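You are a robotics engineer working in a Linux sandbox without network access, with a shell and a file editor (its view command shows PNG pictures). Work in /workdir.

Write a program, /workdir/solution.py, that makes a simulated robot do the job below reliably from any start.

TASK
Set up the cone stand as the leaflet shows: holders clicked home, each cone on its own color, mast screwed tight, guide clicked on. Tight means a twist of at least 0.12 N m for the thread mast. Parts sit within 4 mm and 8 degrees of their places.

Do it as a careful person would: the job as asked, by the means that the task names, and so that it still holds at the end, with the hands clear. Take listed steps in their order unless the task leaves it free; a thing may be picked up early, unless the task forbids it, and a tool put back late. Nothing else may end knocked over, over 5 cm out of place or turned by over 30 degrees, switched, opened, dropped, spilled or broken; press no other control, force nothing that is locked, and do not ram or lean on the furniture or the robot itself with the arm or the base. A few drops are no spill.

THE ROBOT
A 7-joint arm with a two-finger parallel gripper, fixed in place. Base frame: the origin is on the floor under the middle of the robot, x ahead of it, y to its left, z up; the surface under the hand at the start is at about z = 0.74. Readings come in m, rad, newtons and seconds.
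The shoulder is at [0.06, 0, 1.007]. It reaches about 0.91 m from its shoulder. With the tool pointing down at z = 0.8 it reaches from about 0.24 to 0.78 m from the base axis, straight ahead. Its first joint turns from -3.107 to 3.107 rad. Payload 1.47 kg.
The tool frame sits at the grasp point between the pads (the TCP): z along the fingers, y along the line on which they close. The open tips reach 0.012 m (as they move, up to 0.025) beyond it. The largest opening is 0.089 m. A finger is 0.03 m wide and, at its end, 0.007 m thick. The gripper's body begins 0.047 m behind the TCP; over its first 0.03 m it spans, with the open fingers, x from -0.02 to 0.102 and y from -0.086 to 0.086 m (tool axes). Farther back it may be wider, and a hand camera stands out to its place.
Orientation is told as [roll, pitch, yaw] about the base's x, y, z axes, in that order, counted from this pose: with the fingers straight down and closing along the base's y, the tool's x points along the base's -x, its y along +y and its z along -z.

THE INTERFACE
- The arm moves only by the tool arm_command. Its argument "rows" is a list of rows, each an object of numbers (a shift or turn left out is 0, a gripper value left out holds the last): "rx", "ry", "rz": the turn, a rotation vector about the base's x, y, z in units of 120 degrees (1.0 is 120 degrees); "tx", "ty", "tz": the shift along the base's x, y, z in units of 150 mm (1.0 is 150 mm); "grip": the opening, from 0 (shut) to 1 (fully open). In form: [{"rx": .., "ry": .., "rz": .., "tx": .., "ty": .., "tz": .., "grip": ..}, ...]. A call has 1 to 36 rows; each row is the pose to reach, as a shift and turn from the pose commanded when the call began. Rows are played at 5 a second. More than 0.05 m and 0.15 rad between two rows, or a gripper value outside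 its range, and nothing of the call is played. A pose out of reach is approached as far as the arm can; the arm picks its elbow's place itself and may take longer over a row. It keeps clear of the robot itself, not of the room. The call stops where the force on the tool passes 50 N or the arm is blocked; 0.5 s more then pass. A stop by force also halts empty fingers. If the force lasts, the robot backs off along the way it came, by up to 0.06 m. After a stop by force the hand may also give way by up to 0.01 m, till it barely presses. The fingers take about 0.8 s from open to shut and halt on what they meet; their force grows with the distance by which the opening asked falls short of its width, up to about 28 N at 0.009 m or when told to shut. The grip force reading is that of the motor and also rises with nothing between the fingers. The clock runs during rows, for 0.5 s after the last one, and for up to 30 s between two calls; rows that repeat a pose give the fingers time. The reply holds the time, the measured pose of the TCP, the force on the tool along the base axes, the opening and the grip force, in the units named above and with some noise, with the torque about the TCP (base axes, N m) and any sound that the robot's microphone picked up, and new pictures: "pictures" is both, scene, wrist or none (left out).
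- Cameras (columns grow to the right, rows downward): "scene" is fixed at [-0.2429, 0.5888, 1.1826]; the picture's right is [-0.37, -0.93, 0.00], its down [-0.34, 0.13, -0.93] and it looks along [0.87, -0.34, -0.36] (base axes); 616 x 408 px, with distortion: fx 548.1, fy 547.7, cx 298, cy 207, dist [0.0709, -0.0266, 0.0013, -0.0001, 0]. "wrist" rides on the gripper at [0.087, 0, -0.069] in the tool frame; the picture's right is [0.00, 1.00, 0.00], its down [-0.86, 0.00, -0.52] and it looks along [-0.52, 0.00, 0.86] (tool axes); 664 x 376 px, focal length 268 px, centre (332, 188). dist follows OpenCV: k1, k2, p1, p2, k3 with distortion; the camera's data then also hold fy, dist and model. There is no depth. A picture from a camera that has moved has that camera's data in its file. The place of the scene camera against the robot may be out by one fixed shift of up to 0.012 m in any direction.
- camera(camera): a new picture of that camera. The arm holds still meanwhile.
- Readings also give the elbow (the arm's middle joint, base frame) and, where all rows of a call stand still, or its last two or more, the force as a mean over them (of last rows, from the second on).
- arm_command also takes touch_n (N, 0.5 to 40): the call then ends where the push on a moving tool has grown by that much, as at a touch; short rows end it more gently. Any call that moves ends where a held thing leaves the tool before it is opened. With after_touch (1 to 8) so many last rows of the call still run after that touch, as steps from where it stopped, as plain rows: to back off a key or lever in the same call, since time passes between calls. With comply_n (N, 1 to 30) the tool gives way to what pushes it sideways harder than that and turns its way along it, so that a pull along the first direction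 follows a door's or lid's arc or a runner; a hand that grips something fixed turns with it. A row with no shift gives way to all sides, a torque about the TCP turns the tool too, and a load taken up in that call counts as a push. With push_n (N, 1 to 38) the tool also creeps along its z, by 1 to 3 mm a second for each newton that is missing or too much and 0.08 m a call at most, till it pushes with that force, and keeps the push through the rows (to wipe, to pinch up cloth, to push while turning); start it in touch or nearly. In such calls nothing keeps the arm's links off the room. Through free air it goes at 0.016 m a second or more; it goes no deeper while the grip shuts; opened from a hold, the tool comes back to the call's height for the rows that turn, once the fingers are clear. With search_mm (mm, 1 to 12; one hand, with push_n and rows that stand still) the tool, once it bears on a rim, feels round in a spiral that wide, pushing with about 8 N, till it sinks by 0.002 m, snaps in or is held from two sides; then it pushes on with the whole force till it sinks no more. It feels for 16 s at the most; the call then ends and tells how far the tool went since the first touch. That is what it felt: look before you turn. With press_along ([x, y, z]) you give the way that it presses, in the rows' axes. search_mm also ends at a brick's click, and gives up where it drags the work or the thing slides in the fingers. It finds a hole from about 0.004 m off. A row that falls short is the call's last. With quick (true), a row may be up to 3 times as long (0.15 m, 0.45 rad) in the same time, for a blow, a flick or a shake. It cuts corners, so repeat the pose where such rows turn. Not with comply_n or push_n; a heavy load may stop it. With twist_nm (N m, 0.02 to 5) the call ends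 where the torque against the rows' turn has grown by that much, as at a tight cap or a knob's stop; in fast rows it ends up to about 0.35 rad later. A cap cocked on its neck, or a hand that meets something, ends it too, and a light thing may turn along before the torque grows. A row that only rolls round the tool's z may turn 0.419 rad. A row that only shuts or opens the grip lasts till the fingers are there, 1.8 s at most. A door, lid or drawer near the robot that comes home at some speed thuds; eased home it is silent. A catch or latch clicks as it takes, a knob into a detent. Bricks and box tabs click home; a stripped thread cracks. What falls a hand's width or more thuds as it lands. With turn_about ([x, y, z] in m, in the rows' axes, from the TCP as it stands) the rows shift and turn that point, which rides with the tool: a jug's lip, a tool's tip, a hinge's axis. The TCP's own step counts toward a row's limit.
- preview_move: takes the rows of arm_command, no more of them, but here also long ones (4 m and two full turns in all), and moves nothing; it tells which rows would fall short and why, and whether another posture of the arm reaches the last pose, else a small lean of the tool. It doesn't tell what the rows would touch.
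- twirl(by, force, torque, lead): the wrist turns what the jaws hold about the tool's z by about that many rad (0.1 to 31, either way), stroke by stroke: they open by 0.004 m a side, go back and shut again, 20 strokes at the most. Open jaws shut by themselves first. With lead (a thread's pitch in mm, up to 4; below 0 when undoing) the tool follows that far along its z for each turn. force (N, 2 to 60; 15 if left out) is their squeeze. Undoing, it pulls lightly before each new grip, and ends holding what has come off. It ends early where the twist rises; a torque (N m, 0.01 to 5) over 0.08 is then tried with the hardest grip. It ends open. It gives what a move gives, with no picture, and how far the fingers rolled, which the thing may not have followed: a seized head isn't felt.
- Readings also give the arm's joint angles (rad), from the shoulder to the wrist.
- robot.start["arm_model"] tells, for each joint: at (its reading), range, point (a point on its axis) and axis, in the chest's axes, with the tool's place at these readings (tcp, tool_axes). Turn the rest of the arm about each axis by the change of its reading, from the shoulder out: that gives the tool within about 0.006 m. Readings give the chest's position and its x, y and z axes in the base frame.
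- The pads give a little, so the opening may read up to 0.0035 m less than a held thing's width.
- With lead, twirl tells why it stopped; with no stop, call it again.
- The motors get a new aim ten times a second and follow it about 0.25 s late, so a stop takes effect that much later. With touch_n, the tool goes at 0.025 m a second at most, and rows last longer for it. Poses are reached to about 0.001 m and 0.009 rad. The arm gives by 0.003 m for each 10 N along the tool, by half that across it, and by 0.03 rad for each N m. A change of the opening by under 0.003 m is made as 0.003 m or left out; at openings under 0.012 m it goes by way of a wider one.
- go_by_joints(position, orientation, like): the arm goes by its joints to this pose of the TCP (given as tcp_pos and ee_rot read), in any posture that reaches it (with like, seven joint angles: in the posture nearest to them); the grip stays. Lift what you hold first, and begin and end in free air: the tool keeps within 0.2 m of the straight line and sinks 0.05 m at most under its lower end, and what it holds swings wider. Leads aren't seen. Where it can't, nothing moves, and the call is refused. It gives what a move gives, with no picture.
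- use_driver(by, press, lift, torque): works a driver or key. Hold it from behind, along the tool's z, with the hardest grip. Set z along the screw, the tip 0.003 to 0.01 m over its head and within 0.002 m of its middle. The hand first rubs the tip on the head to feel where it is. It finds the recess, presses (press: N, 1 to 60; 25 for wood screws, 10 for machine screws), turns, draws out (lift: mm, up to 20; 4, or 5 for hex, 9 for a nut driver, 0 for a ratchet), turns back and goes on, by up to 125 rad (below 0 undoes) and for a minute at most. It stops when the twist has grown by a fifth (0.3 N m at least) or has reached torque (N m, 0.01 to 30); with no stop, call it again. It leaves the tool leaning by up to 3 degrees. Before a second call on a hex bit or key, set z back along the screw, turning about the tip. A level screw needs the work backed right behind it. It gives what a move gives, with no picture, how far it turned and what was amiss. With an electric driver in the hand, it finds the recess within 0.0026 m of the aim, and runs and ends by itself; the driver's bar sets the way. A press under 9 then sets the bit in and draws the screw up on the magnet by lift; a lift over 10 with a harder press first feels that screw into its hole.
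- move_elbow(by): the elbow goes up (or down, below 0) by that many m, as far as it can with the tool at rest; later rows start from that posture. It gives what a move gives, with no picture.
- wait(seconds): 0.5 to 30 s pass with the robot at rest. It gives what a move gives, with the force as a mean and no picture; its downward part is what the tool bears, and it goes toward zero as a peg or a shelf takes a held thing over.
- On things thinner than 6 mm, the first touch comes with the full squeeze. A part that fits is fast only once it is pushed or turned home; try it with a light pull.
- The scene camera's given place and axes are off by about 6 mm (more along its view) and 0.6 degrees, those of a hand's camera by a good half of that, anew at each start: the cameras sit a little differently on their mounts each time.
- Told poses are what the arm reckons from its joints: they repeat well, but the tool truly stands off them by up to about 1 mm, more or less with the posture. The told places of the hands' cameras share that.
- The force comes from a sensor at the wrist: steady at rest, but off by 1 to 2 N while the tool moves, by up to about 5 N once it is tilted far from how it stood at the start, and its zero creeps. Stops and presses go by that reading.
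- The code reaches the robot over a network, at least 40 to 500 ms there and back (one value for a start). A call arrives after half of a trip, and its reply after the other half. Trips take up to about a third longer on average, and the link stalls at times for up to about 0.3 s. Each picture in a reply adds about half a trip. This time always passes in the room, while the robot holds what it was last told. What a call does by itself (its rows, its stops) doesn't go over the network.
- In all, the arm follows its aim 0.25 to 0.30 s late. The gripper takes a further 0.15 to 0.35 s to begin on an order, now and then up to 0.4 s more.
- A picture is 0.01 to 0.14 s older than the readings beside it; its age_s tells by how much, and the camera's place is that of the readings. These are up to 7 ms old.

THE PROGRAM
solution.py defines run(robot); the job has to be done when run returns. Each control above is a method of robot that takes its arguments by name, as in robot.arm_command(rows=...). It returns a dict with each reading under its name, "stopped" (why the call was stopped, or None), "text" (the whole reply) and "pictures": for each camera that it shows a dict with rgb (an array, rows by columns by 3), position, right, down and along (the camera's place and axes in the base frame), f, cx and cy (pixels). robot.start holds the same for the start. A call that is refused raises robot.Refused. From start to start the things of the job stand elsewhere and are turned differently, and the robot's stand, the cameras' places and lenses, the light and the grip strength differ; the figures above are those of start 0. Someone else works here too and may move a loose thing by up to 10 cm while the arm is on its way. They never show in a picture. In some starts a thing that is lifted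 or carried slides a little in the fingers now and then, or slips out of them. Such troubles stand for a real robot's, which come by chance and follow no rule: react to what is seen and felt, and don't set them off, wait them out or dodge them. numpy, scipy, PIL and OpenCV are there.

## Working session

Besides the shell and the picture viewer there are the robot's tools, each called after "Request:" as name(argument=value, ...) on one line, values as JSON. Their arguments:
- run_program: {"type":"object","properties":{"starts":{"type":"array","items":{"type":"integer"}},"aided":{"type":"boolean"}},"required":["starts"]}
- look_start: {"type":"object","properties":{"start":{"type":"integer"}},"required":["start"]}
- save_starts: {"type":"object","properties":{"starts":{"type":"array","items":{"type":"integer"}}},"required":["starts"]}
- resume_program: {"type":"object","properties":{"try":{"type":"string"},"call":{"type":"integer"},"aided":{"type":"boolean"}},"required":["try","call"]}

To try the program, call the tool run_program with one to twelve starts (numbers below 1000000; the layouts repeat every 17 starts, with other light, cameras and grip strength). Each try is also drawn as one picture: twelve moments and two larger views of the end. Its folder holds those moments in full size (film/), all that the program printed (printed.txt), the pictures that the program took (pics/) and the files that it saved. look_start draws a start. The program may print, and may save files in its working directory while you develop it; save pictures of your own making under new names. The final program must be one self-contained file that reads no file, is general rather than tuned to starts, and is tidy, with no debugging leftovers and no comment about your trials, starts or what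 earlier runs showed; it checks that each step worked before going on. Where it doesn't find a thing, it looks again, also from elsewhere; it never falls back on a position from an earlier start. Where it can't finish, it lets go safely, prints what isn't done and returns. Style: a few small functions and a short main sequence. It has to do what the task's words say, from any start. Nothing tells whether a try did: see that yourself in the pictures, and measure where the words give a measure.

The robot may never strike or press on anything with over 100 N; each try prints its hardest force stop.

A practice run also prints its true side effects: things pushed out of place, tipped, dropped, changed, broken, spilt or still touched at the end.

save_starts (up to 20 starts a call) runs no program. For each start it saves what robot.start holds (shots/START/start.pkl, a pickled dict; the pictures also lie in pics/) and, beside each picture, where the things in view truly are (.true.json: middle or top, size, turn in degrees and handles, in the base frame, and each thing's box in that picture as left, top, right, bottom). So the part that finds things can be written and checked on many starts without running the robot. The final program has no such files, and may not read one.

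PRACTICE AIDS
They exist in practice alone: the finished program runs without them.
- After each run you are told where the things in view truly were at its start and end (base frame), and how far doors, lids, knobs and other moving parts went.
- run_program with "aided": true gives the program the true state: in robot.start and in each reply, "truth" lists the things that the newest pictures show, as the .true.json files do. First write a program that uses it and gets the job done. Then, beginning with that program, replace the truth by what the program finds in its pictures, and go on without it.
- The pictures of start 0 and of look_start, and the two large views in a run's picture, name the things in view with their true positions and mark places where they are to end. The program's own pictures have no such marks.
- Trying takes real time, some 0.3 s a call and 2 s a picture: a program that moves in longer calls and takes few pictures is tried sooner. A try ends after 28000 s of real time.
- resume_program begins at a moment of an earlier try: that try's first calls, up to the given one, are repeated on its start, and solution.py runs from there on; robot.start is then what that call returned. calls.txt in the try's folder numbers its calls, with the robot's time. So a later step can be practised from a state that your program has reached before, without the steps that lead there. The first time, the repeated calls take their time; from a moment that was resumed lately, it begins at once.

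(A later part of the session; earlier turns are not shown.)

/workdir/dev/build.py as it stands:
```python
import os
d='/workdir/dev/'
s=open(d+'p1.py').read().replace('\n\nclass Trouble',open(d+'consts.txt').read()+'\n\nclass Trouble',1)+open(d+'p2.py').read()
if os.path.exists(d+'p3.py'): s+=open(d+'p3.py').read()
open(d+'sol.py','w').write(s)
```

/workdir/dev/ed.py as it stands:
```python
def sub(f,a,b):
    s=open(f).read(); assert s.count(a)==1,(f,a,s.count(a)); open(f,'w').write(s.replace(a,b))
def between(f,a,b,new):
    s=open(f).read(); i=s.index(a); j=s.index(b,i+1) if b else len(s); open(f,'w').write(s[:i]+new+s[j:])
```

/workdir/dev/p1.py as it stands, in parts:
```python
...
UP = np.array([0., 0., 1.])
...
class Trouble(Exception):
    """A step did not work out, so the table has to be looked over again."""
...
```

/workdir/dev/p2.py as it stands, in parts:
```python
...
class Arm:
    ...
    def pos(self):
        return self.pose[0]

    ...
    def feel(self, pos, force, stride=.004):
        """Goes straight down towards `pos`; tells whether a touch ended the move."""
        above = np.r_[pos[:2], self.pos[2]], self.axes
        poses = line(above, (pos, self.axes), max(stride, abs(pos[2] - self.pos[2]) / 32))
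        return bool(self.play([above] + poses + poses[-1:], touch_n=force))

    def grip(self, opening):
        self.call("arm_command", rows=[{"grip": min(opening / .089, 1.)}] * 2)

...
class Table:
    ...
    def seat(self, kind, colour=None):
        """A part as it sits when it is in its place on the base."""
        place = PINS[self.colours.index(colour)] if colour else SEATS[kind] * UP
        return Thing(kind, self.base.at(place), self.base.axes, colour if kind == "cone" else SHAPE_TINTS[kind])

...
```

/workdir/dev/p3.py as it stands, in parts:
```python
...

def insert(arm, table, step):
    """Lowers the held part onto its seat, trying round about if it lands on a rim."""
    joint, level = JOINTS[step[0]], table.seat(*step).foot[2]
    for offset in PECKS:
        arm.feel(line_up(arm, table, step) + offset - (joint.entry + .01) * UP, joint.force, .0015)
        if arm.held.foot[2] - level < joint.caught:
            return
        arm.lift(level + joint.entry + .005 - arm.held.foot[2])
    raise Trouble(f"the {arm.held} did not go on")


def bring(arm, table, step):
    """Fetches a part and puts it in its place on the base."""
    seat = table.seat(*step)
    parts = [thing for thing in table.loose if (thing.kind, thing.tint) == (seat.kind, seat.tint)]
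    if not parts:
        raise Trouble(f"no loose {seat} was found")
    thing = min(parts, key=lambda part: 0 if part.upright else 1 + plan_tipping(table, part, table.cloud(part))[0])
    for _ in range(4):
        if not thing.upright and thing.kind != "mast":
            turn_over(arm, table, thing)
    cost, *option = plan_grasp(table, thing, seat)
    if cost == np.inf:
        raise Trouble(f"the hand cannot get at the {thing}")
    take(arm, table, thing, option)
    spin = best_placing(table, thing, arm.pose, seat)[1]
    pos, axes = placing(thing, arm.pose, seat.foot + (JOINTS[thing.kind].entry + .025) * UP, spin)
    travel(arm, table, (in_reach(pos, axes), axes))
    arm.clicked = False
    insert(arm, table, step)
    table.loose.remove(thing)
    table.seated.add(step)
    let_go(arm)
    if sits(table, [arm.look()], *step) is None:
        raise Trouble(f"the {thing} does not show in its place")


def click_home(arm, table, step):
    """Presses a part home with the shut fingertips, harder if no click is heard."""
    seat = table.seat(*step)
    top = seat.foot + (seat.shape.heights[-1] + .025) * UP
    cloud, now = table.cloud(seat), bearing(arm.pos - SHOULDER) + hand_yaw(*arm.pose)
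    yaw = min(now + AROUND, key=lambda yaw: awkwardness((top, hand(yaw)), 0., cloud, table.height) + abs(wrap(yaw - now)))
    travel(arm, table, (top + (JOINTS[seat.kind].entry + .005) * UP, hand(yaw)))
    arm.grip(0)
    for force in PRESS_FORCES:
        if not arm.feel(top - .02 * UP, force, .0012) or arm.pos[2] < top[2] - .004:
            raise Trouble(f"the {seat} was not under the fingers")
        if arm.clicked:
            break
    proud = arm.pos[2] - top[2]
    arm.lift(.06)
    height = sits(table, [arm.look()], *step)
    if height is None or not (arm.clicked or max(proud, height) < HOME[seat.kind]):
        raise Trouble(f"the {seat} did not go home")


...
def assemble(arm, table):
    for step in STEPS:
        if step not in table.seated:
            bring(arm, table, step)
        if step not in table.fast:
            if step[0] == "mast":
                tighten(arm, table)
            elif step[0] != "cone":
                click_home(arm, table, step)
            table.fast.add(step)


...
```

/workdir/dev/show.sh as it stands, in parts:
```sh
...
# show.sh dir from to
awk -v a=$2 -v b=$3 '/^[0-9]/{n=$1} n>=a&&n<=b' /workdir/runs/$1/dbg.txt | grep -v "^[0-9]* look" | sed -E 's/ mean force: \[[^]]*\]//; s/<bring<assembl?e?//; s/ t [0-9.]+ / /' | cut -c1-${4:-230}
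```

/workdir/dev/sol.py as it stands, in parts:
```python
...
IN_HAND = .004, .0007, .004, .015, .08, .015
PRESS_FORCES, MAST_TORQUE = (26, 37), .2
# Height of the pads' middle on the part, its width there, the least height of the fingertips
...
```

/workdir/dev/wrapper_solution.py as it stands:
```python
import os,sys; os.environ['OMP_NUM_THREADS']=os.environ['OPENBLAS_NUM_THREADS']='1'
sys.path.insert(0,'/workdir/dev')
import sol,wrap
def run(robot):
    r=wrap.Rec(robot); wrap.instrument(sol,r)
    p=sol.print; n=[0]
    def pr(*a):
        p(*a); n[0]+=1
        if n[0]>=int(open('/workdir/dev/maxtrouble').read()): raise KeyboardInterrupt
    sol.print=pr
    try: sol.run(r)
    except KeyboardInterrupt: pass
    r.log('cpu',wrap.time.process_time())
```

View /workdir/runs/021_start1/film.png

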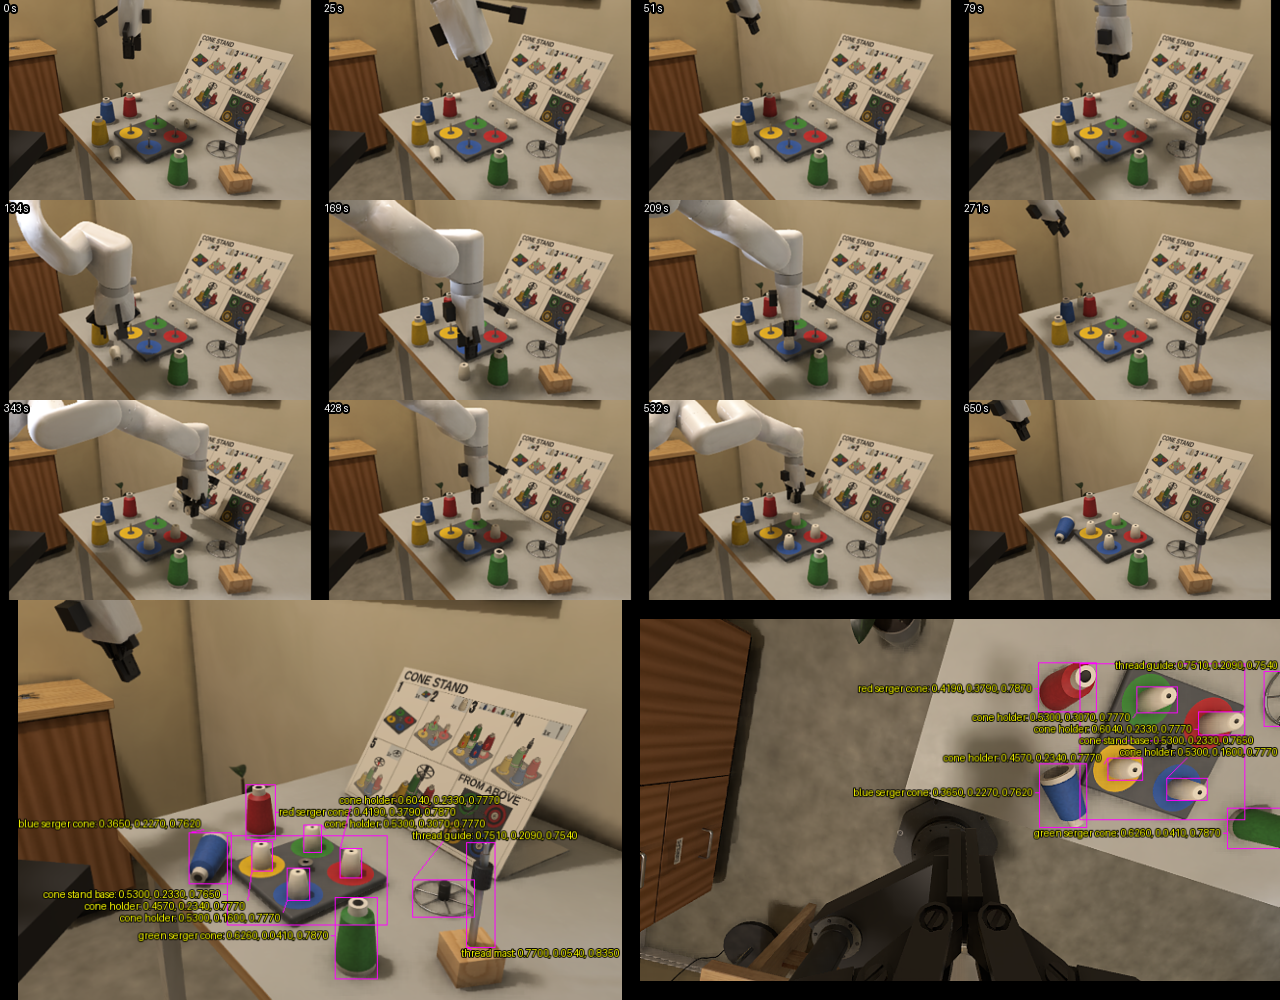

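```bash
cd /workdir; cat > solution.py <<'E'
import numpy as np
def show(tag,r): print(tag,r['time'],r['tcp_pos'],r['ee_rot'],r['ft_force'],r.get('heard'),(r['stopped'] or '')[:60])
def run(robot):
    show('start',robot.start)
    for f in (8,12,16,20,26,34):
        try: r=robot.arm_command(rows=[{'tz':-(k+1)*.0012/.15} for k in range(34)],touch_n=f,comply_n=1.5); show(f'touch{f}',r)
        except robot.Refused as e: print(e); break
        if r.get('heard'): break
    r=robot.arm_command(rows=[{'tz':(k+1)*.014/.15} for k in range(5)]+[{'tz':.07/.15}]*2); show('up',r)
E
```

```text
(no output)
```

Request:
resume_program(try="021_start1", call=236)

```text
start 1: the program ran to its end; ended at 580 s after 7 calls; force stops 0; side effects: none; picture: runs/022_start1/film.png
truly, at the start (base frame, m): cone stand base middle [0.53, 0.233, 0.765], turned -45.0 degrees; yellow serger cone middle [0.368, 0.183, 0.787], turned -171.0 degrees; green serger cone middle [0.626, 0.041, 0.787], turned 143.0 degrees; red serger cone middle [0.419, 0.379, 0.787], turned -50.0 degrees; blue serger cone middle [0.349, 0.322, 0.787], turned -151.0 degrees; thread mast middle [0.77, 0.054, 0.835], turned -160.0 degrees; thread guide middle [0.751, 0.209, 0.754], turned -142.0 degrees; cone holder middle [0.653, 0.335, 0.755], turned 39.0 degrees; cone holder middle [0.57, 0.478, 0.755], turned 107.0 degrees; cone holder middle [0.41, 0.529, 0.755], turned -168.0 degrees; cone holder middle [0.44, 0.112, 0.755], turned -63.0 degrees; leaflet middle [0.772, 0.492, 0.873], turned -49.0 degrees
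truly, at the end (base frame, m): cone stand base middle [0.53, 0.233, 0.765], turned -45.0 degrees; yellow serger cone middle [0.368, 0.183, 0.787], turned -171.0 degrees; green serger cone middle [0.626, 0.041, 0.787], turned 143.0 degrees; red serger cone middle [0.419, 0.379, 0.787], turned -50.0 degrees; blue serger cone middle [0.349, 0.322, 0.787], turned -151.0 degrees; thread mast middle [0.77, 0.054, 0.835], turned -160.0 degrees; thread guide middle [0.751, 0.209, 0.754], turned -142.0 degrees; cone holder middle [0.53, 0.307, 0.777], turned 170.0 degrees; cone holder middle [0.457, 0.233, 0.779], turned -162.0 degrees; cone holder middle [0.604, 0.233, 0.777], turned 148.0 degrees; cone holder middle [0.53, 0.16, 0.777], turned -159.0 degrees; mast block middle [0.77, 0.054, 0.76], turned -70.0 degrees; leaflet middle [0.772, 0.492, 0.873], turned -49.0 degrees
start 557.8 [0.4555, 0.2333, 0.8586] [-0.002, -0.005, -2.625] [0.1, -0.3, 0.1] None 
touch8 561.8 [0.456, 0.2333, 0.8434] [-0.002, -0.007, -2.625] [-0.5, -0.6, 2.0] None stopped in row 17: the force on the tool changed by as much 
touch12 564.0 [0.456, 0.2335, 0.841] [0.004, -0.023, -2.623] [0.2, -0.1, 0.1] None stopped in row 8: the force on the tool changed by as much a
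touch16 567.3 [0.4563, 0.2342, 0.8347] [-0.004, -0.044, -2.621] [-0.1, -0.1, 1.1] None stopped in row 14: the force on the tool changed by as much 
touch20 570.0 [0.4579, 0.2353, 0.8352] [-0.002, -0.071, -2.618] [0.0, -0.4, 1.5] None stopped in row 11: the force on the tool changed by as much 
touch26 573.2 [0.4592, 0.2358, 0.8354] [0.0, -0.11, -2.616] [-0.2, 0.0, 2.1] None stopped in row 13: the force on the tool changed by as much 
touch34 578.0 [0.4607, 0.2363, 0.8328] [0.014, -0.195, -2.62] [0.1, -1.1, 0.0] None stopped in row 21: the force on the tool changed by as much 
up 580.1 [0.4618, 0.2377, 0.9038] [0.014, -0.194, -2.62] [0.2, -0.2, 0.3] None
```

```bash
cd /workdir; cat > solution.py <<'E'
import numpy as np
def show(tag,r): print(tag,r['time'],r['tcp_pos'],r['ee_rot'],r['ft_force'],r.get('heard'),(r['stopped'] or '')[:60])
def run(robot):
    show('start',robot.start); s=1
    for f in (8,12,16,20,26,34):
        s=-s
        r=robot.arm_command(rows=[{'tz':-(k+1)*.0012/.15,'rz':s*(k+1)*.04/2.094} for k in range(34)],touch_n=f); show(f'touch{f}',r)
        if r.get('heard'): break
    r=robot.arm_command(rows=[{'tz':(k+1)*.014/.15} for k in range(5)]+[{'tz':.07/.15}]*2); show('up',r)
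E
```

```text
(no output)
```

Request:
resume_program(try="021_start1", call=236)

```text
start 1: the program ran to its end; ended at 581 s after 7 calls; force stops 0; side effects: none; picture: runs/023_start1/film.png
truly, at the start (base frame, m): cone stand base middle [0.53, 0.233, 0.765], turned -45.0 degrees; yellow serger cone middle [0.368, 0.183, 0.787], turned -171.0 degrees; green serger cone middle [0.626, 0.041, 0.787], turned 143.0 degrees; red serger cone middle [0.419, 0.379, 0.787], turned -50.0 degrees; blue serger cone middle [0.349, 0.322, 0.787], turned -151.0 degrees; thread mast middle [0.77, 0.054, 0.835], turned -160.0 degrees; thread guide middle [0.751, 0.209, 0.754], turned -142.0 degrees; cone holder middle [0.653, 0.335, 0.755], turned 39.0 degrees; cone holder middle [0.57, 0.478, 0.755], turned 107.0 degrees; cone holder middle [0.41, 0.529, 0.755], turned -168.0 degrees; cone holder middle [0.44, 0.112, 0.755], turned -63.0 degrees; leaflet middle [0.772, 0.492, 0.873], turned -49.0 degrees
truly, at the end (base frame, m): cone stand base middle [0.53, 0.233, 0.765], turned -45.0 degrees; yellow serger cone middle [0.368, 0.183, 0.787], turned -171.0 degrees; green serger cone middle [0.626, 0.041, 0.787], turned 143.0 degrees; red serger cone middle [0.419, 0.379, 0.787], turned -50.0 degrees; blue serger cone middle [0.349, 0.322, 0.787], turned -151.0 degrees; thread mast middle [0.77, 0.054, 0.835], turned -160.0 degrees; thread guide middle [0.751, 0.209, 0.754], turned -142.0 degrees; cone holder middle [0.53, 0.307, 0.777], turned 170.0 degrees; cone holder middle [0.457, 0.233, 0.777], turned -124.0 degrees; cone holder middle [0.604, 0.233, 0.777], turned 148.0 degrees; cone holder middle [0.53, 0.16, 0.777], turned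 -159.0 degrees; mast block middle [0.77, 0.054, 0.76], turned -70.0 degrees; leaflet middle [0.772, 0.492, 0.873], turned -49.0 degrees
start 557.8 [0.4555, 0.2333, 0.8586] [-0.002, -0.005, -2.625] [0.1, -0.3, 0.1] None 
touch8 562.0 [0.4565, 0.2336, 0.8435] [0.002, -0.002, 3.024] [-0.3, 0.0, 1.6] None stopped in row 18: the force on the tool changed by as much 
touch12 564.0 [0.4566, 0.2333, 0.8432] [0.007, -0.003, -3.075] [-0.9, -0.7, 3.1] None stopped in row 7: the force on the tool changed by as much a
touch16 566.3 [0.4571, 0.2338, 0.8433] [0.009, -0.005, 2.962] [-1.2, -1.2, 4.2] None stopped in row 8: the force on the tool changed by as much a
touch20 570.4 [0.4578, 0.2355, 0.8339] [0.012, -0.003, -2.724] [-0.2, -0.5, 2.0] None stopped in row 17: the force on the tool changed by as much 
touch26 573.3 [0.4593, 0.2361, 0.8337] [0.014, -0.007, -3.108] [-1.8, -0.9, 4.4] None stopped in row 11: the force on the tool changed by as much 
touch34 578.9 [0.4596, 0.2393, 0.8209] [0.014, -0.004, -2.225] [-0.2, -0.8, 2.6] snap stopped in row 24: the force on the tool changed by as much 
up 581.0 [0.4592, 0.2391, 0.891] [0.016, 0.0, -2.225] [0.6, -0.2, 0.0] None
```

```bash
cd /workdir; cat > solution.py <<'E'
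import numpy as np
def show(tag,r): print(tag,r['time'],r['tcp_pos'],r['ee_rot'],r['ft_force'],r.get('heard'),(r['stopped'] or '')[:60],r['text'].split('\n')[-1][:200])
def run(robot):
    show('start',robot.start); s=1
    r=robot.arm_command(rows=[{'tz':-(k+1)*.0012/.15} for k in range(34)],touch_n=5); show(f'touch',r)
    for f in (12,12,12,22):
        r=robot.arm_command(rows=[{}]*4,push_n=f,search_mm=3); show(f'search{f}',r)
        if r.get('heard'): break
        r=robot.arm_command(rows=[{'tz':f*.0003/.15}]*2); show(f'  relax',r)
    r=robot.arm_command(rows=[{'tz':(k+1)*.014/.15} for k in range(5)]+[{'tz':.07/.15}]*2); show('up',r)
E
```

```text
(no output)
```

Request:
resume_program(try="021_start1", call=236)

```text
start 1: the program ran to its end; ended at 626 s after 10 calls; force stops 0; side effects: none; picture: runs/024_start1/film.png
truly, at the start (base frame, m): cone stand base middle [0.53, 0.233, 0.765], turned -45.0 degrees; yellow serger cone middle [0.368, 0.183, 0.787], turned -171.0 degrees; green serger cone middle [0.626, 0.041, 0.787], turned 143.0 degrees; red serger cone middle [0.419, 0.379, 0.787], turned -50.0 degrees; blue serger cone middle [0.349, 0.322, 0.787], turned -151.0 degrees; thread mast middle [0.77, 0.054, 0.835], turned -160.0 degrees; thread guide middle [0.751, 0.209, 0.754], turned -142.0 degrees; cone holder middle [0.653, 0.335, 0.755], turned 39.0 degrees; cone holder middle [0.57, 0.478, 0.755], turned 107.0 degrees; cone holder middle [0.41, 0.529, 0.755], turned -168.0 degrees; cone holder middle [0.44, 0.112, 0.755], turned -63.0 degrees; leaflet middle [0.772, 0.492, 0.873], turned -49.0 degrees
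truly, at the end (base frame, m): cone stand base middle [0.53, 0.234, 0.765], turned -45.0 degrees; yellow serger cone middle [0.368, 0.183, 0.787], turned -171.0 degrees; green serger cone middle [0.626, 0.041, 0.787], turned 143.0 degrees; red serger cone middle [0.419, 0.379, 0.787], turned -50.0 degrees; blue serger cone middle [0.349, 0.322, 0.787], turned -151.0 degrees; thread mast middle [0.77, 0.054, 0.835], turned -160.0 degrees; thread guide middle [0.751, 0.209, 0.754], turned -142.0 degrees; cone holder middle [0.53, 0.307, 0.777], turned 170.0 degrees; cone holder middle [0.457, 0.234, 0.791], turned -158.0 degrees; cone holder middle [0.604, 0.234, 0.777], turned 148.0 degrees; cone holder middle [0.53, 0.16, 0.777], turned -159.0 degrees; mast block middle [0.77, 0.054, 0.76], turned -70.0 degrees; leaflet middle [0.772, 0.492, 0.873], turned -49.0 degrees
start 557.8 [0.4555, 0.2333, 0.8586] [-0.002, -0.005, -2.625] [0.1, -0.3, 0.1] None  chest axes: [[1.0, 0.0, 0.0], [0.0, 1.0, 0.0], [0.0, 0.0, 1.0]]
touch 561.8 [0.4563, 0.2335, 0.8434] [-0.002, -0.007, -2.625] [0.1, -0.5, 1.0] None stopped in row 17: the force on the tool changed by as much  stopped in row 17: the force on the tool changed by as much as was asked; the commanded pose now lies on the row's line, as far along as the tool got
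search12 567.3 [0.4545, 0.2326, 0.8344] [-0.003, -0.012, -2.623] [0.1, -0.1, 0.5] None stopped in row 4: it sank and bears again, or is held from t stopped in row 4: it sank and bears again, or is held from two sides; the commanded pose is now the measured one
  relax 568.4 [0.4548, 0.2329, 0.8377] [-0.003, -0.011, -2.623] [0.1, 0.0, 0.3] None  chest axes: [[1.0, 0.0, 0.0], [0.0, 1.0, 0.0], [0.0, 0.0, 1.0]]
search12 586.0 [0.4526, 0.2345, 0.8346] [0.0, -0.01, -2.625] [-1.2, -2.8, 8.9] None  chest axes: [[1.0, 0.0, 0.0002], [0.0, 1.0, 0.0001], [-0.0002, -0.0001, 1.0]]
  relax 587.1 [0.4515, 0.2351, 0.8349] [-0.003, -0.011, -2.623] [1.0, -0.4, 1.2] None  chest axes: [[1.0, 0.0, 0.0], [0.0, 1.0, 0.0], [0.0, 0.0, 1.0]]
search12 604.4 [0.4513, 0.2364, 0.8344] [0.0, -0.01, -2.625] [0.0, -2.8, 7.0] None  chest axes: [[1.0, 0.0, 0.0001], [0.0, 1.0, 0.0001], [-0.0001, -0.0001, 1.0]]
  relax 605.5 [0.4501, 0.2373, 0.8346] [-0.003, -0.011, -2.623] [0.9, 0.1, 1.4] None  chest axes: [[1.0, 0.0, 0.0], [0.0, 1.0, 0.0], [0.0, 0.0, 1.0]]
search22 622.8 [0.4499, 0.2384, 0.8344] [0.0, -0.007, -2.625] [0.8, -2.2, 8.0] None  chest axes: [[1.0, 0.0, 0.0001], [0.0, 1.0, 0.0001], [-0.0001, -0.0001, 1.0]]
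  relax 623.9 [0.4474, 0.2388, 0.8368] [-0.003, -0.01, -2.623] [0.7, -0.1, 0.5] None  chest axes: [[1.0, 0.0, 0.0], [0.0, 1.0, 0.0], [0.0, 0.0, 1.0]]
up 626.0 [0.448, 0.2393, 0.9066] [-0.003, -0.01, -2.623] [0.3, 0.0, 0.3] None  chest axes: [[1.0, 0.0, 0.0], [0.0, 1.0, 0.0], [0.0, 0.0, 1.0]]
```

```bash
cd /workdir; cat > solution.py <<'E'
import numpy as np
def show(tag,r): print(tag,r['time'],r['tcp_pos'],r['ee_rot'],r['ft_force'],r['grip_width'],r.get('heard'),(r['stopped'] or '')[:20])
def run(robot):
    show('start',robot.start); s=1
    for f in (5,8,11,14,17,20,24,28,34):
        r=robot.arm_command(rows=[{'tz':-(k+1)*.0012/.15} for k in range(34)],touch_n=f); show(f'touch{f}',r)
        if r.get('heard'): break
    r=robot.arm_command(rows=[{'grip':.046/.089}]*2)
    r=robot.arm_command(rows=[{'tz':(k+1)*.014/.15} for k in range(5)]+[{'tz':.07/.15}]*2); show('up',r)
E
```

```text
(no output)
```

Request:
resume_program(try="021_start1", call=125)

```text
start 1: the program ran to its end; ended at 324 s after 9 calls; force stops 0; side effects: none; picture: runs/025_start1/film.png
truly, at the start (base frame, m): cone stand base middle [0.53, 0.233, 0.765], turned -45.0 degrees; yellow serger cone middle [0.368, 0.183, 0.787], turned -171.0 degrees; green serger cone middle [0.626, 0.041, 0.787], turned 143.0 degrees; red serger cone middle [0.419, 0.379, 0.787], turned -50.0 degrees; blue serger cone middle [0.349, 0.322, 0.787], turned -151.0 degrees; thread mast middle [0.77, 0.054, 0.835], turned -160.0 degrees; thread guide middle [0.751, 0.209, 0.754], turned -142.0 degrees; cone holder middle [0.653, 0.335, 0.755], turned 39.0 degrees; cone holder middle [0.57, 0.478, 0.755], turned 107.0 degrees; cone holder middle [0.41, 0.529, 0.755], turned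 -168.0 degrees; cone holder middle [0.44, 0.112, 0.755], turned -63.0 degrees; leaflet middle [0.772, 0.492, 0.873], turned -49.0 degrees
truly, at the end (base frame, m): cone stand base middle [0.53, 0.233, 0.765], turned -45.0 degrees; yellow serger cone middle [0.368, 0.183, 0.787], turned -171.0 degrees; green serger cone middle [0.626, 0.041, 0.787], turned 143.0 degrees; red serger cone middle [0.419, 0.379, 0.787], turned -50.0 degrees; blue serger cone middle [0.349, 0.322, 0.787], turned -151.0 degrees; thread mast middle [0.77, 0.054, 0.835], turned -160.0 degrees; thread guide middle [0.751, 0.209, 0.754], turned -142.0 degrees; cone holder middle [0.653, 0.335, 0.755], turned 39.0 degrees; cone holder middle [0.604, 0.233, 0.777], turned 144.0 degrees; cone holder middle [0.53, 0.16, 0.777], turned -159.0 degrees; mast block middle [0.77, 0.054, 0.76], turned -70.0 degrees; leaflet middle [0.772, 0.492, 0.873], turned -49.0 degrees
start 297.5 [0.6035, 0.2322, 0.823] [-0.002, 0.0, -2.615] [0.7, 0.3, -0.4] 0.0315 None 
touch5 301.6 [0.6031, 0.2326, 0.8059] [-0.002, -0.002, -2.615] [-0.1, -0.4, 0.7] 0.0315 None stopped in row 16: t
touch8 303.8 [0.6033, 0.2324, 0.8045] [-0.002, 0.0, -2.615] [-1.1, -0.3, 3.0] 0.0315 None stopped in row 7: th
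touch11 307.2 [0.6041, 0.233, 0.7965] [-0.002, 0.005, -2.615] [-0.3, 0.3, 0.7] 0.0309 None stopped in row 14: t
touch14 309.6 [0.604, 0.233, 0.7965] [0.0, 0.009, -2.615] [0.1, 0.2, 0.9] 0.0309 None stopped in row 8: th
touch17 312.3 [0.6041, 0.233, 0.7963] [-0.002, 0.005, -2.614] [-0.2, -0.1, 2.3] 0.0309 None stopped in row 10: t
touch20 315.2 [0.6038, 0.2328, 0.7932] [-0.003, 0.005, -2.614] [1.9, 0.2, -2.5] 0.0309 None stopped in row 11: t
touch24 320.3 [0.6039, 0.2326, 0.7829] [-0.005, 0.012, -2.614] [0.7, -0.4, 0.5] 0.0309 snap stopped in row 22: t
up 324.1 [0.6036, 0.2325, 0.8522] [0.0, 0.0, -2.615] [0.5, 0.2, 0.1] 0.0456 None
```

Request:
resume_program(try="021_start1", call=175)

```text
start 1: the program ran to its end; ended at 440 s after 9 calls; force stops 0; side effects: none; picture: runs/026_start1/film.png
truly, at the start (base frame, m): cone stand base middle [0.53, 0.233, 0.765], turned -45.0 degrees; yellow serger cone middle [0.368, 0.183, 0.787], turned -171.0 degrees; green serger cone middle [0.626, 0.041, 0.787], turned 143.0 degrees; red serger cone middle [0.419, 0.379, 0.787], turned -50.0 degrees; blue serger cone middle [0.349, 0.322, 0.787], turned -151.0 degrees; thread mast middle [0.77, 0.054, 0.835], turned -160.0 degrees; thread guide middle [0.751, 0.209, 0.754], turned -142.0 degrees; cone holder middle [0.653, 0.335, 0.755], turned 39.0 degrees; cone holder middle [0.57, 0.478, 0.755], turned 107.0 degrees; cone holder middle [0.41, 0.529, 0.755], turned -168.0 degrees; cone holder middle [0.44, 0.112, 0.755], turned -63.0 degrees; leaflet middle [0.772, 0.492, 0.873], turned -49.0 degrees
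truly, at the end (base frame, m): cone stand base middle [0.53, 0.233, 0.765], turned -45.0 degrees; yellow serger cone middle [0.368, 0.183, 0.787], turned -171.0 degrees; green serger cone middle [0.626, 0.041, 0.787], turned 143.0 degrees; red serger cone middle [0.419, 0.379, 0.787], turned -50.0 degrees; blue serger cone middle [0.349, 0.322, 0.787], turned -151.0 degrees; thread mast middle [0.77, 0.054, 0.835], turned -160.0 degrees; thread guide middle [0.751, 0.209, 0.754], turned -142.0 degrees; cone holder middle [0.53, 0.307, 0.778], turned -172.0 degrees; cone holder middle [0.57, 0.478, 0.755], turned 107.0 degrees; cone holder middle [0.604, 0.234, 0.777], turned 148.0 degrees; cone holder middle [0.53, 0.16, 0.777], turned -159.0 degrees; leaflet middle [0.772, 0.492, 0.873], turned -49.0 degrees; mast block middle [0.77, 0.054, 0.76], turned -70.0 degrees
start 414.2 [0.5302, 0.306, 0.8233] [-0.002, 0.002, -2.613] [0.5, 0.0, 0.2] 0.0323 None 
touch5 418.3 [0.5297, 0.3063, 0.8061] [-0.002, 0.002, -2.613] [0.6, 0.3, -0.3] 0.0323 None stopped in row 17: t
touch8 420.0 [0.5296, 0.3058, 0.805] [-0.002, 0.002, -2.613] [-0.9, -0.5, 1.9] 0.0323 None stopped in row 5: th
touch11 423.1 [0.5295, 0.3058, 0.7968] [-0.002, 0.002, -2.613] [-0.2, 0.1, 0.9] 0.0323 None stopped in row 12: t
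touch14 425.0 [0.5295, 0.3058, 0.7968] [-0.002, 0.002, -2.613] [-0.1, -0.1, 0.8] 0.0323 None stopped in row 6: th
touch17 427.5 [0.53, 0.3061, 0.7962] [-0.002, 0.002, -2.613] [-0.2, -0.1, 1.8] 0.0319 None stopped in row 9: th
touch20 431.2 [0.5314, 0.307, 0.7936] [0.0, 0.011, -2.612] [2.0, 0.3, 1.9] 0.0304 None stopped in row 15: t
touch24 436.3 [0.5313, 0.3072, 0.7814] [0.0, 0.009, -2.612] [3.1, 0.7, 0.8] 0.0304 snap stopped in row 22: t
up 439.9 [0.5302, 0.3064, 0.8509] [-0.001, 0.004, -2.613] [0.5, -0.3, -0.2] 0.0456 None
```

```bash
cd /workdir/dev; python3 - <<'E'
from ed import *
sub('p2.py','    def grip(self','''    def press(self, depth):
        """Pushes something down by that depth, harder each time, until a click is heard."""
        goal = self.aim - (depth + .025) * UP
        for force in PRESS_FORCES:
            if self.clicked or not self.feel(goal, force, .0012):
                return

    def grip(self''')
sub('consts.txt','(26, 37)','(28, 36, 40)')
sub('p3.py','''    insert(arm, table, step)
    table.loose''','''    insert(arm, table, step)
    if thing.kind in CLICKING:
        arm.press(thing.foot[2] - seat.foot[2])
        if arm.clicked:
            table.fast.add(step)
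    table.loose''')
sub('consts.txt','HOME =','CLICKING = "holder", "guide"\nHOME =')
sub('p3.py','elif step[0] != "cone":','elif step[0] in CLICKING:')
between('p3.py','    for force in PRESS_FORCES:','    proud =','''    arm.clicked = False
    if not arm.feel(top - .005 * UP, 5, .002):
        raise Trouble(f"the {seat} was not under the fingers")
    arm.press(arm.pos[2] - top[2])
''')
E
python3 build.py; python3 -c "import sol"; cp wrapper_solution.py ../solution.py; echo 3 > maxtrouble
```

```text
(no output)
```

Request:
run_program(starts=[2])

```text
start 2: the program ran to its end; ended at 1133 s after 432 calls; force stops 0; side effects: none; picture: runs/027_start2/film.png
truly, at the start (base frame, m): cone stand base middle [0.424, 0.269, 0.765], turned -45.0 degrees; yellow serger cone middle [0.505, 0.086, 0.787], turned 84.0 degrees; green serger cone middle [0.626, -0.04, 0.787], turned -82.0 degrees; red serger cone middle [0.158, 0.418, 0.787], turned -164.0 degrees; blue serger cone middle [0.383, 0.471, 0.787], turned -128.0 degrees; thread mast middle [0.588, 0.185, 0.835], turned -102.0 degrees; thread guide middle [0.644, 0.302, 0.754], turned 138.0 degrees; cone holder middle [0.224, 0.337, 0.755], turned -115.0 degrees; cone holder middle [0.397, 0.095, 0.755], turned 102.0 degrees; cone holder middle [0.242, 0.214, 0.755], turned -111.0 degrees; cone holder middle [0.767, 0.079, 0.755], turned 104.0 degrees; mast block middle [0.588, 0.185, 0.76], turned -12.0 degrees; thumb nut middle [0.665, -0.099, 0.747], turned -135.0 degrees; satin ribbon roll middle [0.735, -0.028, 0.752], turned -135.0 degrees
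truly, at the end (base frame, m): cone stand base middle [0.421, 0.268, 0.765], turned -44.0 degrees; yellow serger cone middle [0.348, 0.267, 0.804], turned 113.0 degrees; green serger cone middle [0.42, 0.341, 0.804], turned -37.0 degrees; red serger cone middle [0.495, 0.268, 0.804], turned 150.0 degrees; blue serger cone middle [0.423, 0.194, 0.804], turned -158.0 degrees; thread mast middle [0.421, 0.268, 0.847], turned -84.0 degrees; thread guide middle [0.421, 0.268, 0.936], turned 156.0 degrees; mast block middle [0.588, 0.184, 0.76], turned -12.0 degrees; satin ribbon roll middle [0.735, -0.028, 0.752], turned -135.0 degrees; thumb nut middle [0.665, -0.099, 0.747], turned -135.0 degrees
[432] The cone stand is set up.
```

```bash
cd /workdir; n=$(grep -n "spot_it mast" runs/027_start2/dbg.txt | head -1 | cut -d: -f1); tail -n +$((n-3)) runs/027_start2/dbg.txt | grep -v "^[0-9]* look" | sed -E 's/ mean force: \[[^]]*\]//; s/<bring<assembl?e?//; s/ t [0-9.]+ / /; s/q357 \[[^]]*\]//' | cut -c1-330; cat runs/027_start2/printed.txt | tail -5
```

```text
312 grip<reach_for<take 2  [0.3495, 0.2681, 0.8967] F [-0.1, -1.2, -0.2] w 0.0352 0.1 
314 travel<reach_for<take 18  [0.5885, 0.1834, 0.966] F [0.0, -1.6, 0.0] w 0.0352 0.1 
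    fit spot_it mast [0.5891 0.1835 0.7472] d [ 0.2 -0.1  0.6] turn 0.3 tilt 0.2 q 0.74
316 move<reach_for<take 3  [0.5899, 0.1835, 0.9525] F [0.1, -1.3, 0.2] w 0.0352 0.1 
317 feel<reach_for<take 18 {'touch_n': 5} [0.5894, 0.1841, 0.8916] F [-0.1, -0.9, 0.1] w 0.0352 0.0 
318 grip<take 2  [0.5894, 0.1841, 0.8918] F [-0.2, -0.9, 0.1] w 0.022 28.1 
319 move<lift<take 6  [0.5898, 0.1842, 0.9419] F [0.2, -1.3, -0.8] w 0.022 27.3 
321 travel 20  [0.4227, 0.2673, 0.941] F [0.2, -1.1, -0.5] w 0.022 28.2 
    fit measure_held mast [0.4225 0.2662 0.7981] d [-0.5 -1.2  1.6] turn 1.2 tilt 1.1 q 0.85
    fit line_up base [0.4232 0.2672 0.7578] d [ 0.1 -0.2  0. ] turn 0.0 tilt 0.0 q 1.00
323 move<line_up<insert 4  [0.4209, 0.2664, 0.9198] F [0.1, -1.0, -0.5] w 0.022 28.3 
    fit measure_held mast [0.4252 0.2676 0.7766] d [ 2.   1.1 -0.3] turn 0.9 tilt 1.0 q 0.82
    fit line_up base [0.4234 0.2672 0.7578] d [0.2 0.1 0. ] turn 0.0 tilt 0.0 q 0.99
325 move<line_up<insert 3  [0.4212, 0.2664, 0.9197] F [0.2, -1.1, -0.6] w 0.022 26.9 
    fit measure_held mast [0.4197 0.2646 0.7773] d [-3.5 -2.   1.1] turn 2.0 tilt 2.0 q 0.84
    fit line_up base [0.4234 0.2671 0.7578] d [-0.  -0.1  0. ] turn 0.0 tilt 0.0 q 1.00
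327 move<line_up<insert 3  [0.4211, 0.2661, 0.918] F [0.1, -1.3, -0.7] w 0.022 28.6 
    fit measure_held mast [0.4251 0.2675 0.7753] d [ 1.6  0.6 -0.3] turn 0.9 tilt 0.7 q 0.85
    fit line_up base [0.4233 0.267  0.7578] d [-0.1 -0.1  0. ] turn 0.0 tilt 0.0 q 1.00
329 feel<insert 17 {'touch_n': 3} [0.4213, 0.2665, 0.9092] F [0.9, -1.0, -0.3] w 0.022 27.7  stopped in row 10: TOUCH
330 move<lift<insert 3  [0.4192, 0.2665, 0.9189] F [0.1, -1.3, -0.7] w 0.022 27.3 
    fit measure_held mast [0.4192 0.2664 0.7768] d [-4.  -1.4  0.7] turn 2.1 tilt 1.4 q 0.84
    fit line_up base [0.4228 0.2672 0.7578] d [-0.4  0.2  0. ] turn 0.0 tilt 0.0 q 1.00
332 move<line_up<insert 3  [0.4201, 0.2661, 0.9177] F [0.0, -1.1, -0.7] w 0.022 27.9 
    fit measure_held mast [0.4253 0.2682 0.7758] d [ 1.9  0.6 -0.1] turn 1.1 tilt 1.2 q 0.86
    fit line_up base [0.4228 0.2671 0.7578] d [-0.  -0.1  0. ] turn 0.0 tilt 0.0 q 0.99
334 move<line_up<insert 3  [0.4204, 0.2659, 0.9189] F [-0.2, -1.5, -0.7] w 0.022 27.5 
    fit measure_held mast [0.4209 0.2657 0.7771] d [-2.5 -1.2  0.3] turn 1.5 tilt 1.3 q 0.87
    fit line_up base [0.4229 0.267  0.7578] d [ 0.1 -0.1  0. ] turn 0.0 tilt 0.0 q 1.00
336 move<line_up<insert 3  [0.4196, 0.2654, 0.9181] F [0.1, -1.2, -0.6] w 0.022 27.3 
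    fit measure_held mast [0.425  0.268  0.7756] d [ 2.7  1.7 -0.7] turn 1.5 tilt 1.2 q 0.85
    fit line_up base [0.423  0.2673 0.7578] d [0.1 0.4 0. ] turn 0.0 tilt 0.0 q 1.00
338 move<line_up<insert 3  [0.4207, 0.2659, 0.9187] F [0.0, -1.4, -0.6] w 0.022 27.9 
339 feel<insert 18 {'touch_n': 3} [0.4209, 0.2663, 0.9092] F [0.7, -0.9, -0.4] w 0.022 28.3  stopped in row 10: TOUCH
340 move<lift<insert 3  [0.4208, 0.2659, 0.9188] F [0.1, -1.5, -0.7] w 0.022 27.8 
    fit measure_held mast [0.4201 0.2653 0.7768] d [-3.8 -2.2  0.7] turn 2.2 tilt 2.0 q 0.83
    fit line_up base [0.423  0.2673 0.7578] d [-0. -0.  0.] turn 0.0 tilt 0.0 q 0.99
342 move<line_up<insert 3  [0.4194, 0.2653, 0.918] F [-0.1, -1.1, -0.8] w 0.022 27.7 
    fit measure_held mast [0.4253 0.2675 0.7755] d [ 2.5  1.2 -0.6] turn 1.5 tilt 1.2 q 0.84
    fit line_up base [0.4232 0.2671 0.7578] d [ 0.2 -0.2  0. ] turn 0.0 tilt 0.0 q 1.00
344 move<line_up<insert 3  [0.4203, 0.2669, 0.9187] F [-0.1, -1.1, -0.8] w 0.022 27.8 
    fit measure_held mast [0.4243 0.268  0.7755] d [ 0.7 -0.  -0.7] turn 0.6 tilt 0.8 q 0.84
    fit line_up base [0.423  0.2669 0.7578] d [-0.2 -0.1  0. ] turn 0.0 tilt 0.0 q 1.00
346 feel<insert 17 {'touch_n': 3} [0.4204, 0.266, 0.9097] F [0.3, -0.8, -0.5] w 0.022 27.7  stopped in row 9: TOUCH
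347 move<lift<insert 3  [0.4204, 0.266, 0.9185] F [0.1, -1.4, -0.9] w 0.022 28.5 
    fit measure_held mast [0.4242 0.2678 0.7746] d [-0.4  0.6 -0.8] turn 0.3 tilt 1.1 q 0.83
    fit line_up base [0.4228 0.2671 0.7578] d [-0.2  0.2  0. ] turn 0.0 tilt 0.0 q 1.00
349 move<line_up<insert 3  [0.4211, 0.2663, 0.9197] F [0.1, -1.2, -0.5] w 0.022 28.1 
    fit measure_held mast [0.4199 0.2654 0.7767] d [-2.6 -1.7  1. ] turn 1.8 tilt 1.8 q 0.81
    fit line_up base [0.423  0.2671 0.7578] d [0.2 0.  0. ] turn 0.0 tilt 0.0 q 1.00
351 move<line_up<insert 3  [0.4202, 0.2657, 0.9186] F [0.1, -1.1, -0.6] w 0.022 28.1 
    fit measure_held mast [0.4245 0.2676 0.7752] d [ 1.6  1.1 -0.5] turn 1.0 tilt 0.9 q 0.85
    fit line_up base [0.423  0.2672 0.7578] d [-0.  0.  0.] turn 0.0 tilt 0.0 q 1.00
353 move<line_up<insert 3  [0.42, 0.2667, 0.9195] F [0.2, -1.5, -0.1] w 0.022 27.9 
    fit measure_held mast [0.419  0.2653 0.7776] d [-3.  -2.2  1.6] turn 2.0 tilt 2.1 q 0.82
    fit line_up base [0.423  0.2669 0.7578] d [ 0.  -0.3  0. ] turn 0.0 tilt 0.0 q 1.00
355 move<line_up<insert 3  [0.4194, 0.2654, 0.9182] F [0.1, -1.2, -0.4] w 0.022 27.9 
356 feel<insert 18 {'touch_n': 3} [0.4194, 0.2677, 0.9168] F [-0.3, -1.4, 0.6] w 0.022 27.7  stopped in row 5: TOUCH
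357 move<lift<insert 3  [0.4192, 0.2673, 0.9179] F [-0.1, -1.3, -0.7] w 0.022 28.0 
    fit measure_held mast [0.425  0.2693 0.775 ] d [ 1.7  0.9 -0.9] turn 1.0 tilt 1.2 q 0.85
    fit line_up base [0.4229 0.2672 0.7578] d [-0.1  0.3  0. ] turn 0.0 tilt 0.0 q 1.00
359 move<line_up<insert 3  [0.4198, 0.2664, 0.9188] F [-0.1, -1.5, -0.5] w 0.022 27.6 
    fit measure_held mast [0.4225 0.2671 0.7762] d [-0.2  0.1  0.3] turn 0.1 tilt 0.1 q 0.84
    fit line_up base [0.423  0.267  0.7578] d [ 0.1 -0.1  0. ] turn 0.0 tilt 0.0 q 0.99
361 feel<insert 18 {'touch_n': 3} [0.4194, 0.2677, 0.9168] F [0.0, -1.3, 0.6] w 0.022 28.2  stopped in row 5: TOUCH
362 move<lift<insert 3  [0.4196, 0.2676, 0.9186] F [0.0, -1.2, -0.5] w 0.022 28.1 
    fit measure_held mast [0.4224 0.2684 0.7756] d [ 0.   0.2 -0.4] turn 0.0 tilt 0.1 q 0.82
    fit line_up base [0.423  0.2671 0.7578] d [0.  0.1 0. ] turn 0.0 tilt 0.0 q 1.00
364 feel<insert 17 {'touch_n': 3} [0.4205, 0.2664, 0.908] F [3.3, 0.2, -2.6] w 0.022 27.9  stopped in row 10: TOUCH
365 grip<let_go 2  [0.4206, 0.2665, 0.908] F [-0.2, -1.4, 0.6] w 0.0356 0.1 
366 move<let_go 7  [0.4184, 0.2649, 0.9788] F [0.1, -1.2, 0.2] w 0.0356 0.1 
    fit sits mast [0.4212 0.2661 0.7646] d [-1.8 -1.   6.4] turn 0.8 tilt 0.8 q 0.84
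368 grip<reach_for<tighten<assemble 2  [0.4183, 0.2649, 0.9786] F [0.1, -1.3, 0.1] w 0.0356 0.1 
370 travel<reach_for<tighten<assemble 8  [0.4226, 0.2672, 0.9828] F [0.0, -1.5, 0.3] w 0.0356 0.2 
    fit spot_it mast [0.4221 0.2668 0.7629] d [-0.9 -0.3  0.7] turn 0.1 tilt 0.1 q 0.85
372 move<reach_for<tighten<assemble 3  [0.4215, 0.2675, 0.9686] F [0.0, -1.2, 0.3] w 0.0356 0.1 
373 feel<reach_for<tighten<assemble 18 {'touch_n': 5} [0.4218, 0.2662, 0.9077] F [0.0, -1.4, 0.6] w 0.0356 0.1 
374 tighten<assemble 0 {'by': 25, 'force': 15, 'torque': 0.2, 'lead': 1.25} [0.4213, 0.267, 0.9034] F [-0.1, -1.6, 0.1] w 0.0328 0.0  fingers rolled: 18.326 strokes: 7
375 tighten<assemble 0 {'by': 25, 'force': 15, 'torque': 0.2, 'lead': 1.25} [0.4218, 0.2677, 0.9024] F [-0.1, -1.7, 0.3] w 0.0337 0.0  fingers rolled: 6.754 strokes: 5 stopped: the twist at the wrist rose to the torque asked for
376 tighten<assemble 0 {'by': 25, 'force': 15, 'torque': 0.2, 'lead': 1.25} [0.4218, 0.268, 0.9024] F [0.0, -1.3, 0.3] w 0.0323 0.0  fingers rolled: 0.017 strokes: 2 stopped: the twist at the wrist rose to the torque asked for
377 grip<let_go<tighten<assemble 2  [0.4218, 0.2679, 0.9024] F [-0.1, -1.4, 0.3] w 0.0464 0.1 
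378 move<let_go<tighten<assemble 7  [0.4213, 0.2683, 0.9724] F [-0.1, -1.2, -0.2] w 0.0464 0.1 
379 grip<reach_for<take 2  [0.4213, 0.2684, 0.9723] F [-0.1, -1.3, -0.1] w 0.0312 0.0 
381 travel<reach_for<take 21  [0.6438, 0.3009, 0.8482] F [-0.2, -1.2, 0.3] w 0.0312 0.2 
    fit spot_it guide [0.6436 0.3009 0.7398] d [-0.6  0.2 -0.3] turn 0.4 tilt 0.4 q 0.83
383 move<reach_for<take 4  [0.6429, 0.301, 0.8323] F [0.0, -1.2, 0.3] w 0.0312 0.1 
384 feel<reach_for<take 17 {'touch_n': 5} [0.6436, 0.3005, 0.7725] F [0.1, -1.3, 0.4] w 0.0312 0.1 
385 grip<take 2  [0.6437, 0.3007, 0.7729] F [0.2, -1.5, 0.4] w 0.0176 27.4 
386 move<lift<take 6  [0.6438, 0.3011, 0.8233] F [0.0, -1.6, -0.3] w 0.0176 28.5 
388 travel 21  [0.4231, 0.267, 0.9946] F [0.1, -1.6, -0.3] w 0.0176 28.1 
    fit measure_held guide [0.4233 0.2668 0.9619] d [ 0.4 -0.1  0.3] turn 1.0 tilt 1.1 q 0.68
    fit line_up base [0.4222 0.2668 0.7578] d [-0.9 -0.3  0. ] turn 0.0 tilt 0.0 q 0.97
390 move<line_up<insert 4  [0.4224, 0.2668, 0.9743] F [0.2, -1.4, 0.0] w 0.0176 28.3 
    fit measure_held guide [0.4224 0.2668 0.9416] d [-0.2  0.  -0.3] turn 0.8 tilt 1.8 q 0.66
    fit line_up base [0.4221 0.2672 0.7578] d [-0.1  0.4  0. ] turn 0.0 tilt 0.0 q 0.96
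392 move<line_up<insert 3  [0.4214, 0.2665, 0.9755] F [0.3, -1.7, 0.0] w 0.0176 28.1 
    fit measure_held guide [0.4221 0.2672 0.9429] d [-0.   0.2  0.4] turn 0.5 tilt 0.2 q 0.73
    fit line_up base [0.4219 0.2669 0.7578] d [-0.1 -0.2  0. ] turn 0.0 tilt 0.0 q 0.94
394 feel<insert 19 {'touch_n': 6} [0.4212, 0.2666, 0.9682] F [-0.3, -1.8, 0.1] w 0.0176 28.3  stopped in row 10: TOUCH
395 move<lift<insert 3  [0.4211, 0.2663, 0.9753] F [-0.1, -1.7, -0.2] w 0.0176 28.0 
    fit measure_held guide [0.4216 0.2666 0.9427] d [-0.1 -0.3  0.2] turn 0.3 tilt 0.1 q 0.72
    fit line_up base [0.422  0.2669 0.7578] d [ 0.  -0.1  0. ] turn 0.0 tilt 0.0 q 0.93
397 feel<insert 19 {'touch_n': 6} [0.4212, 0.2664, 0.9682] F [-0.3, -1.8, 0.6] w 0.0176 27.1  stopped in row 10: TOUCH
398 move<lift<insert 3  [0.4212, 0.2664, 0.9743] F [0.2, -1.5, -0.2] w 0.0176 27.9 
    fit measure_held guide [0.4215 0.2667 0.9416] d [-0.2 -0.  -0.2] turn 0.1 tilt 0.2 q 0.72
    fit line_up base [0.4219 0.267  0.7578] d [-0.1  0.1  0. ] turn 0.0 tilt 0.0 q 0.94
400 feel<insert 18 {'touch_n': 6} [0.4231, 0.2671, 0.9691] F [-0.2, -1.6, 0.6] w 0.0176 27.6  stopped in row 8: TOUCH
401 move<lift<insert 3  [0.423, 0.2676, 0.9749] F [0.2, -1.7, -0.4] w 0.0176 27.6 
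    fit measure_held guide [0.4235 0.2677 0.9419] d [ 0.2 -0.1 -0.2] turn 0.5 tilt 0.7 q 0.73
    fit line_up base [0.4221 0.267  0.7578] d [ 0.2 -0.   0. ] turn 0.0 tilt 0.0 q 0.94
403 feel<insert 18 {'touch_n': 6} [0.4219, 0.2681, 0.969] F [-0.1, -1.7, 0.5] w 0.0176 28.0  stopped in row 8: TOUCH
404 move<lift<insert 3  [0.4216, 0.2679, 0.9748] F [0.2, -1.6, -0.2] w 0.0176 27.6 
    fit measure_held guide [0.4219 0.2679 0.9416] d [-0.1 -0.2 -0.4] turn 0.8 tilt 1.1 q 0.72
    fit line_up base [0.422  0.2667 0.7578] d [-0.  -0.3  0. ] turn 0.0 tilt 0.0 q 0.93
406 feel<insert 18 {'touch_n': 6} [0.4212, 0.2678, 0.969] F [-0.3, -1.9, 0.6] w 0.0176 28.0  stopped in row 9: TOUCH
407 move<lift<insert 3  [0.4209, 0.2677, 0.9752] F [0.1, -1.4, -0.3] w 0.0176 27.6 
    fit measure_held guide [0.4209 0.2676 0.9414] d [-0.4 -0.1 -0.5] turn 0.6 tilt 1.6 q 0.77
    fit line_up base [0.4218 0.2667 0.7578] d [-0.2  0.   0. ] turn 0.0 tilt 0.0 q 0.94
409 move<line_up<insert 3  [0.4211, 0.2668, 0.9763] F [0.1, -1.5, -0.2] w 0.0176 27.8 
    fit measure_held guide [0.4222 0.2672 0.9427] d [0.2 0.2 0.2] turn 0.4 tilt 0.6 q 0.75
    fit line_up base [0.4219 0.2668 0.7578] d [0.1 0.1 0. ] turn 0.0 tilt 0.0 q 0.92
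411 feel<insert 19 {'touch_n': 6} [0.4204, 0.2665, 0.9565] F [0.2, -1.7, 1.2] w 0.0176 27.9  stopped in row 19: TOUCH
412 feel<press 23 {'touch_n': 28} [0.4216, 0.2673, 0.9531] F [-0.7, -2.4, 2.1] w 0.0176 27.8  stopped in row 19: TOUCH
413 feel<press 20 {'touch_n': 36} [0.4213, 0.2669, 0.9517] F [-2.3, -3.2, 0.6] w 0.0176 27.5  heard: snap stopped in row 20: TOUCH
414 grip<let_go 2  [0.422, 0.2682, 0.9522] F [0.3, -1.6, 0.7] w 0.0312 0.0 
415 move<let_go 7  [0.421, 0.2683, 1.023] F [0.3, -1.6, 0.2] w 0.0312 0.0 
    fit sits guide [0.4209 0.2659 0.9209] d [-1.  -0.9 -2.4] turn 1.4 tilt 1.4 q 0.87
418 rise_clear<inspect 9  [0.4212, 0.2693, 1.08] F [0.3, -1.5, 0.3] w 0.0312 0.0 
419 jump<rise_clear<inspect 0  [0.4454, 0.2863, 1.0601] F [0.0, -0.6, 0.5] w 0.0312 0.1 
421 travel<inspect 27  [0.2783, 0.3586, 1.0605] F [0.3, 1.2, 0.8] w 0.0312 0.0 
422 travel<inspect 4  [0.2778, 0.3575, 1.0279] F [0.5, 1.2, 1.0] w 0.0312 0.0 
425 travel<inspect 25  [0.2848, 0.1654, 1.0278] F [0.0, 0.2, 0.6] w 0.0312 0.0 
428 travel<inspect 25  [0.4666, 0.1025, 1.0278] F [-0.5, -2.0, -0.1] w 0.0312 0.1 
    fit sits guide [0.4222 0.2665 0.9215] d [ 0.4 -0.3 -1.8] turn 1.6 tilt 1.6 q 0.72
    fit sits mast [0.4225 0.2668 0.7565] d [ 0.6  0.  -1.7] turn 0.2 tilt 0.2 q 0.55
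    fit sits yellow cone [0.3488 0.2663 0.756 ] d [ 0.4  0.1 -1.7] turn 0.4 tilt 0.4 q 0.76
    fit sits green cone [0.4219 0.34   0.756 ] d [ 0.6 -0.3 -1.7] turn 0.6 tilt 0.6 q 0.74
    fit sits red cone [0.4967 0.2666 0.7561] d [ 1.3 -0.8 -1.6] turn 0.5 tilt 0.5 q 0.68
    fit sits blue cone [0.4238 0.1937 0.7561] d [ 1.3  0.4 -1.6] turn 0.3 tilt 0.3 q 0.75
431 rise_clear 9  [0.4666, 0.103, 1.0802] F [-0.5, -2.0, -0.3] w 0.0312 0.0 
432 jump<rise_clear 0  [0.5257, 0.1166, 1.0595] F [0.3, -0.2, 0.9] w 0.0312 0.0 
  PRINT The cone stand is set up.
cpu 69.489856071
[432] The cone stand is set up.
```

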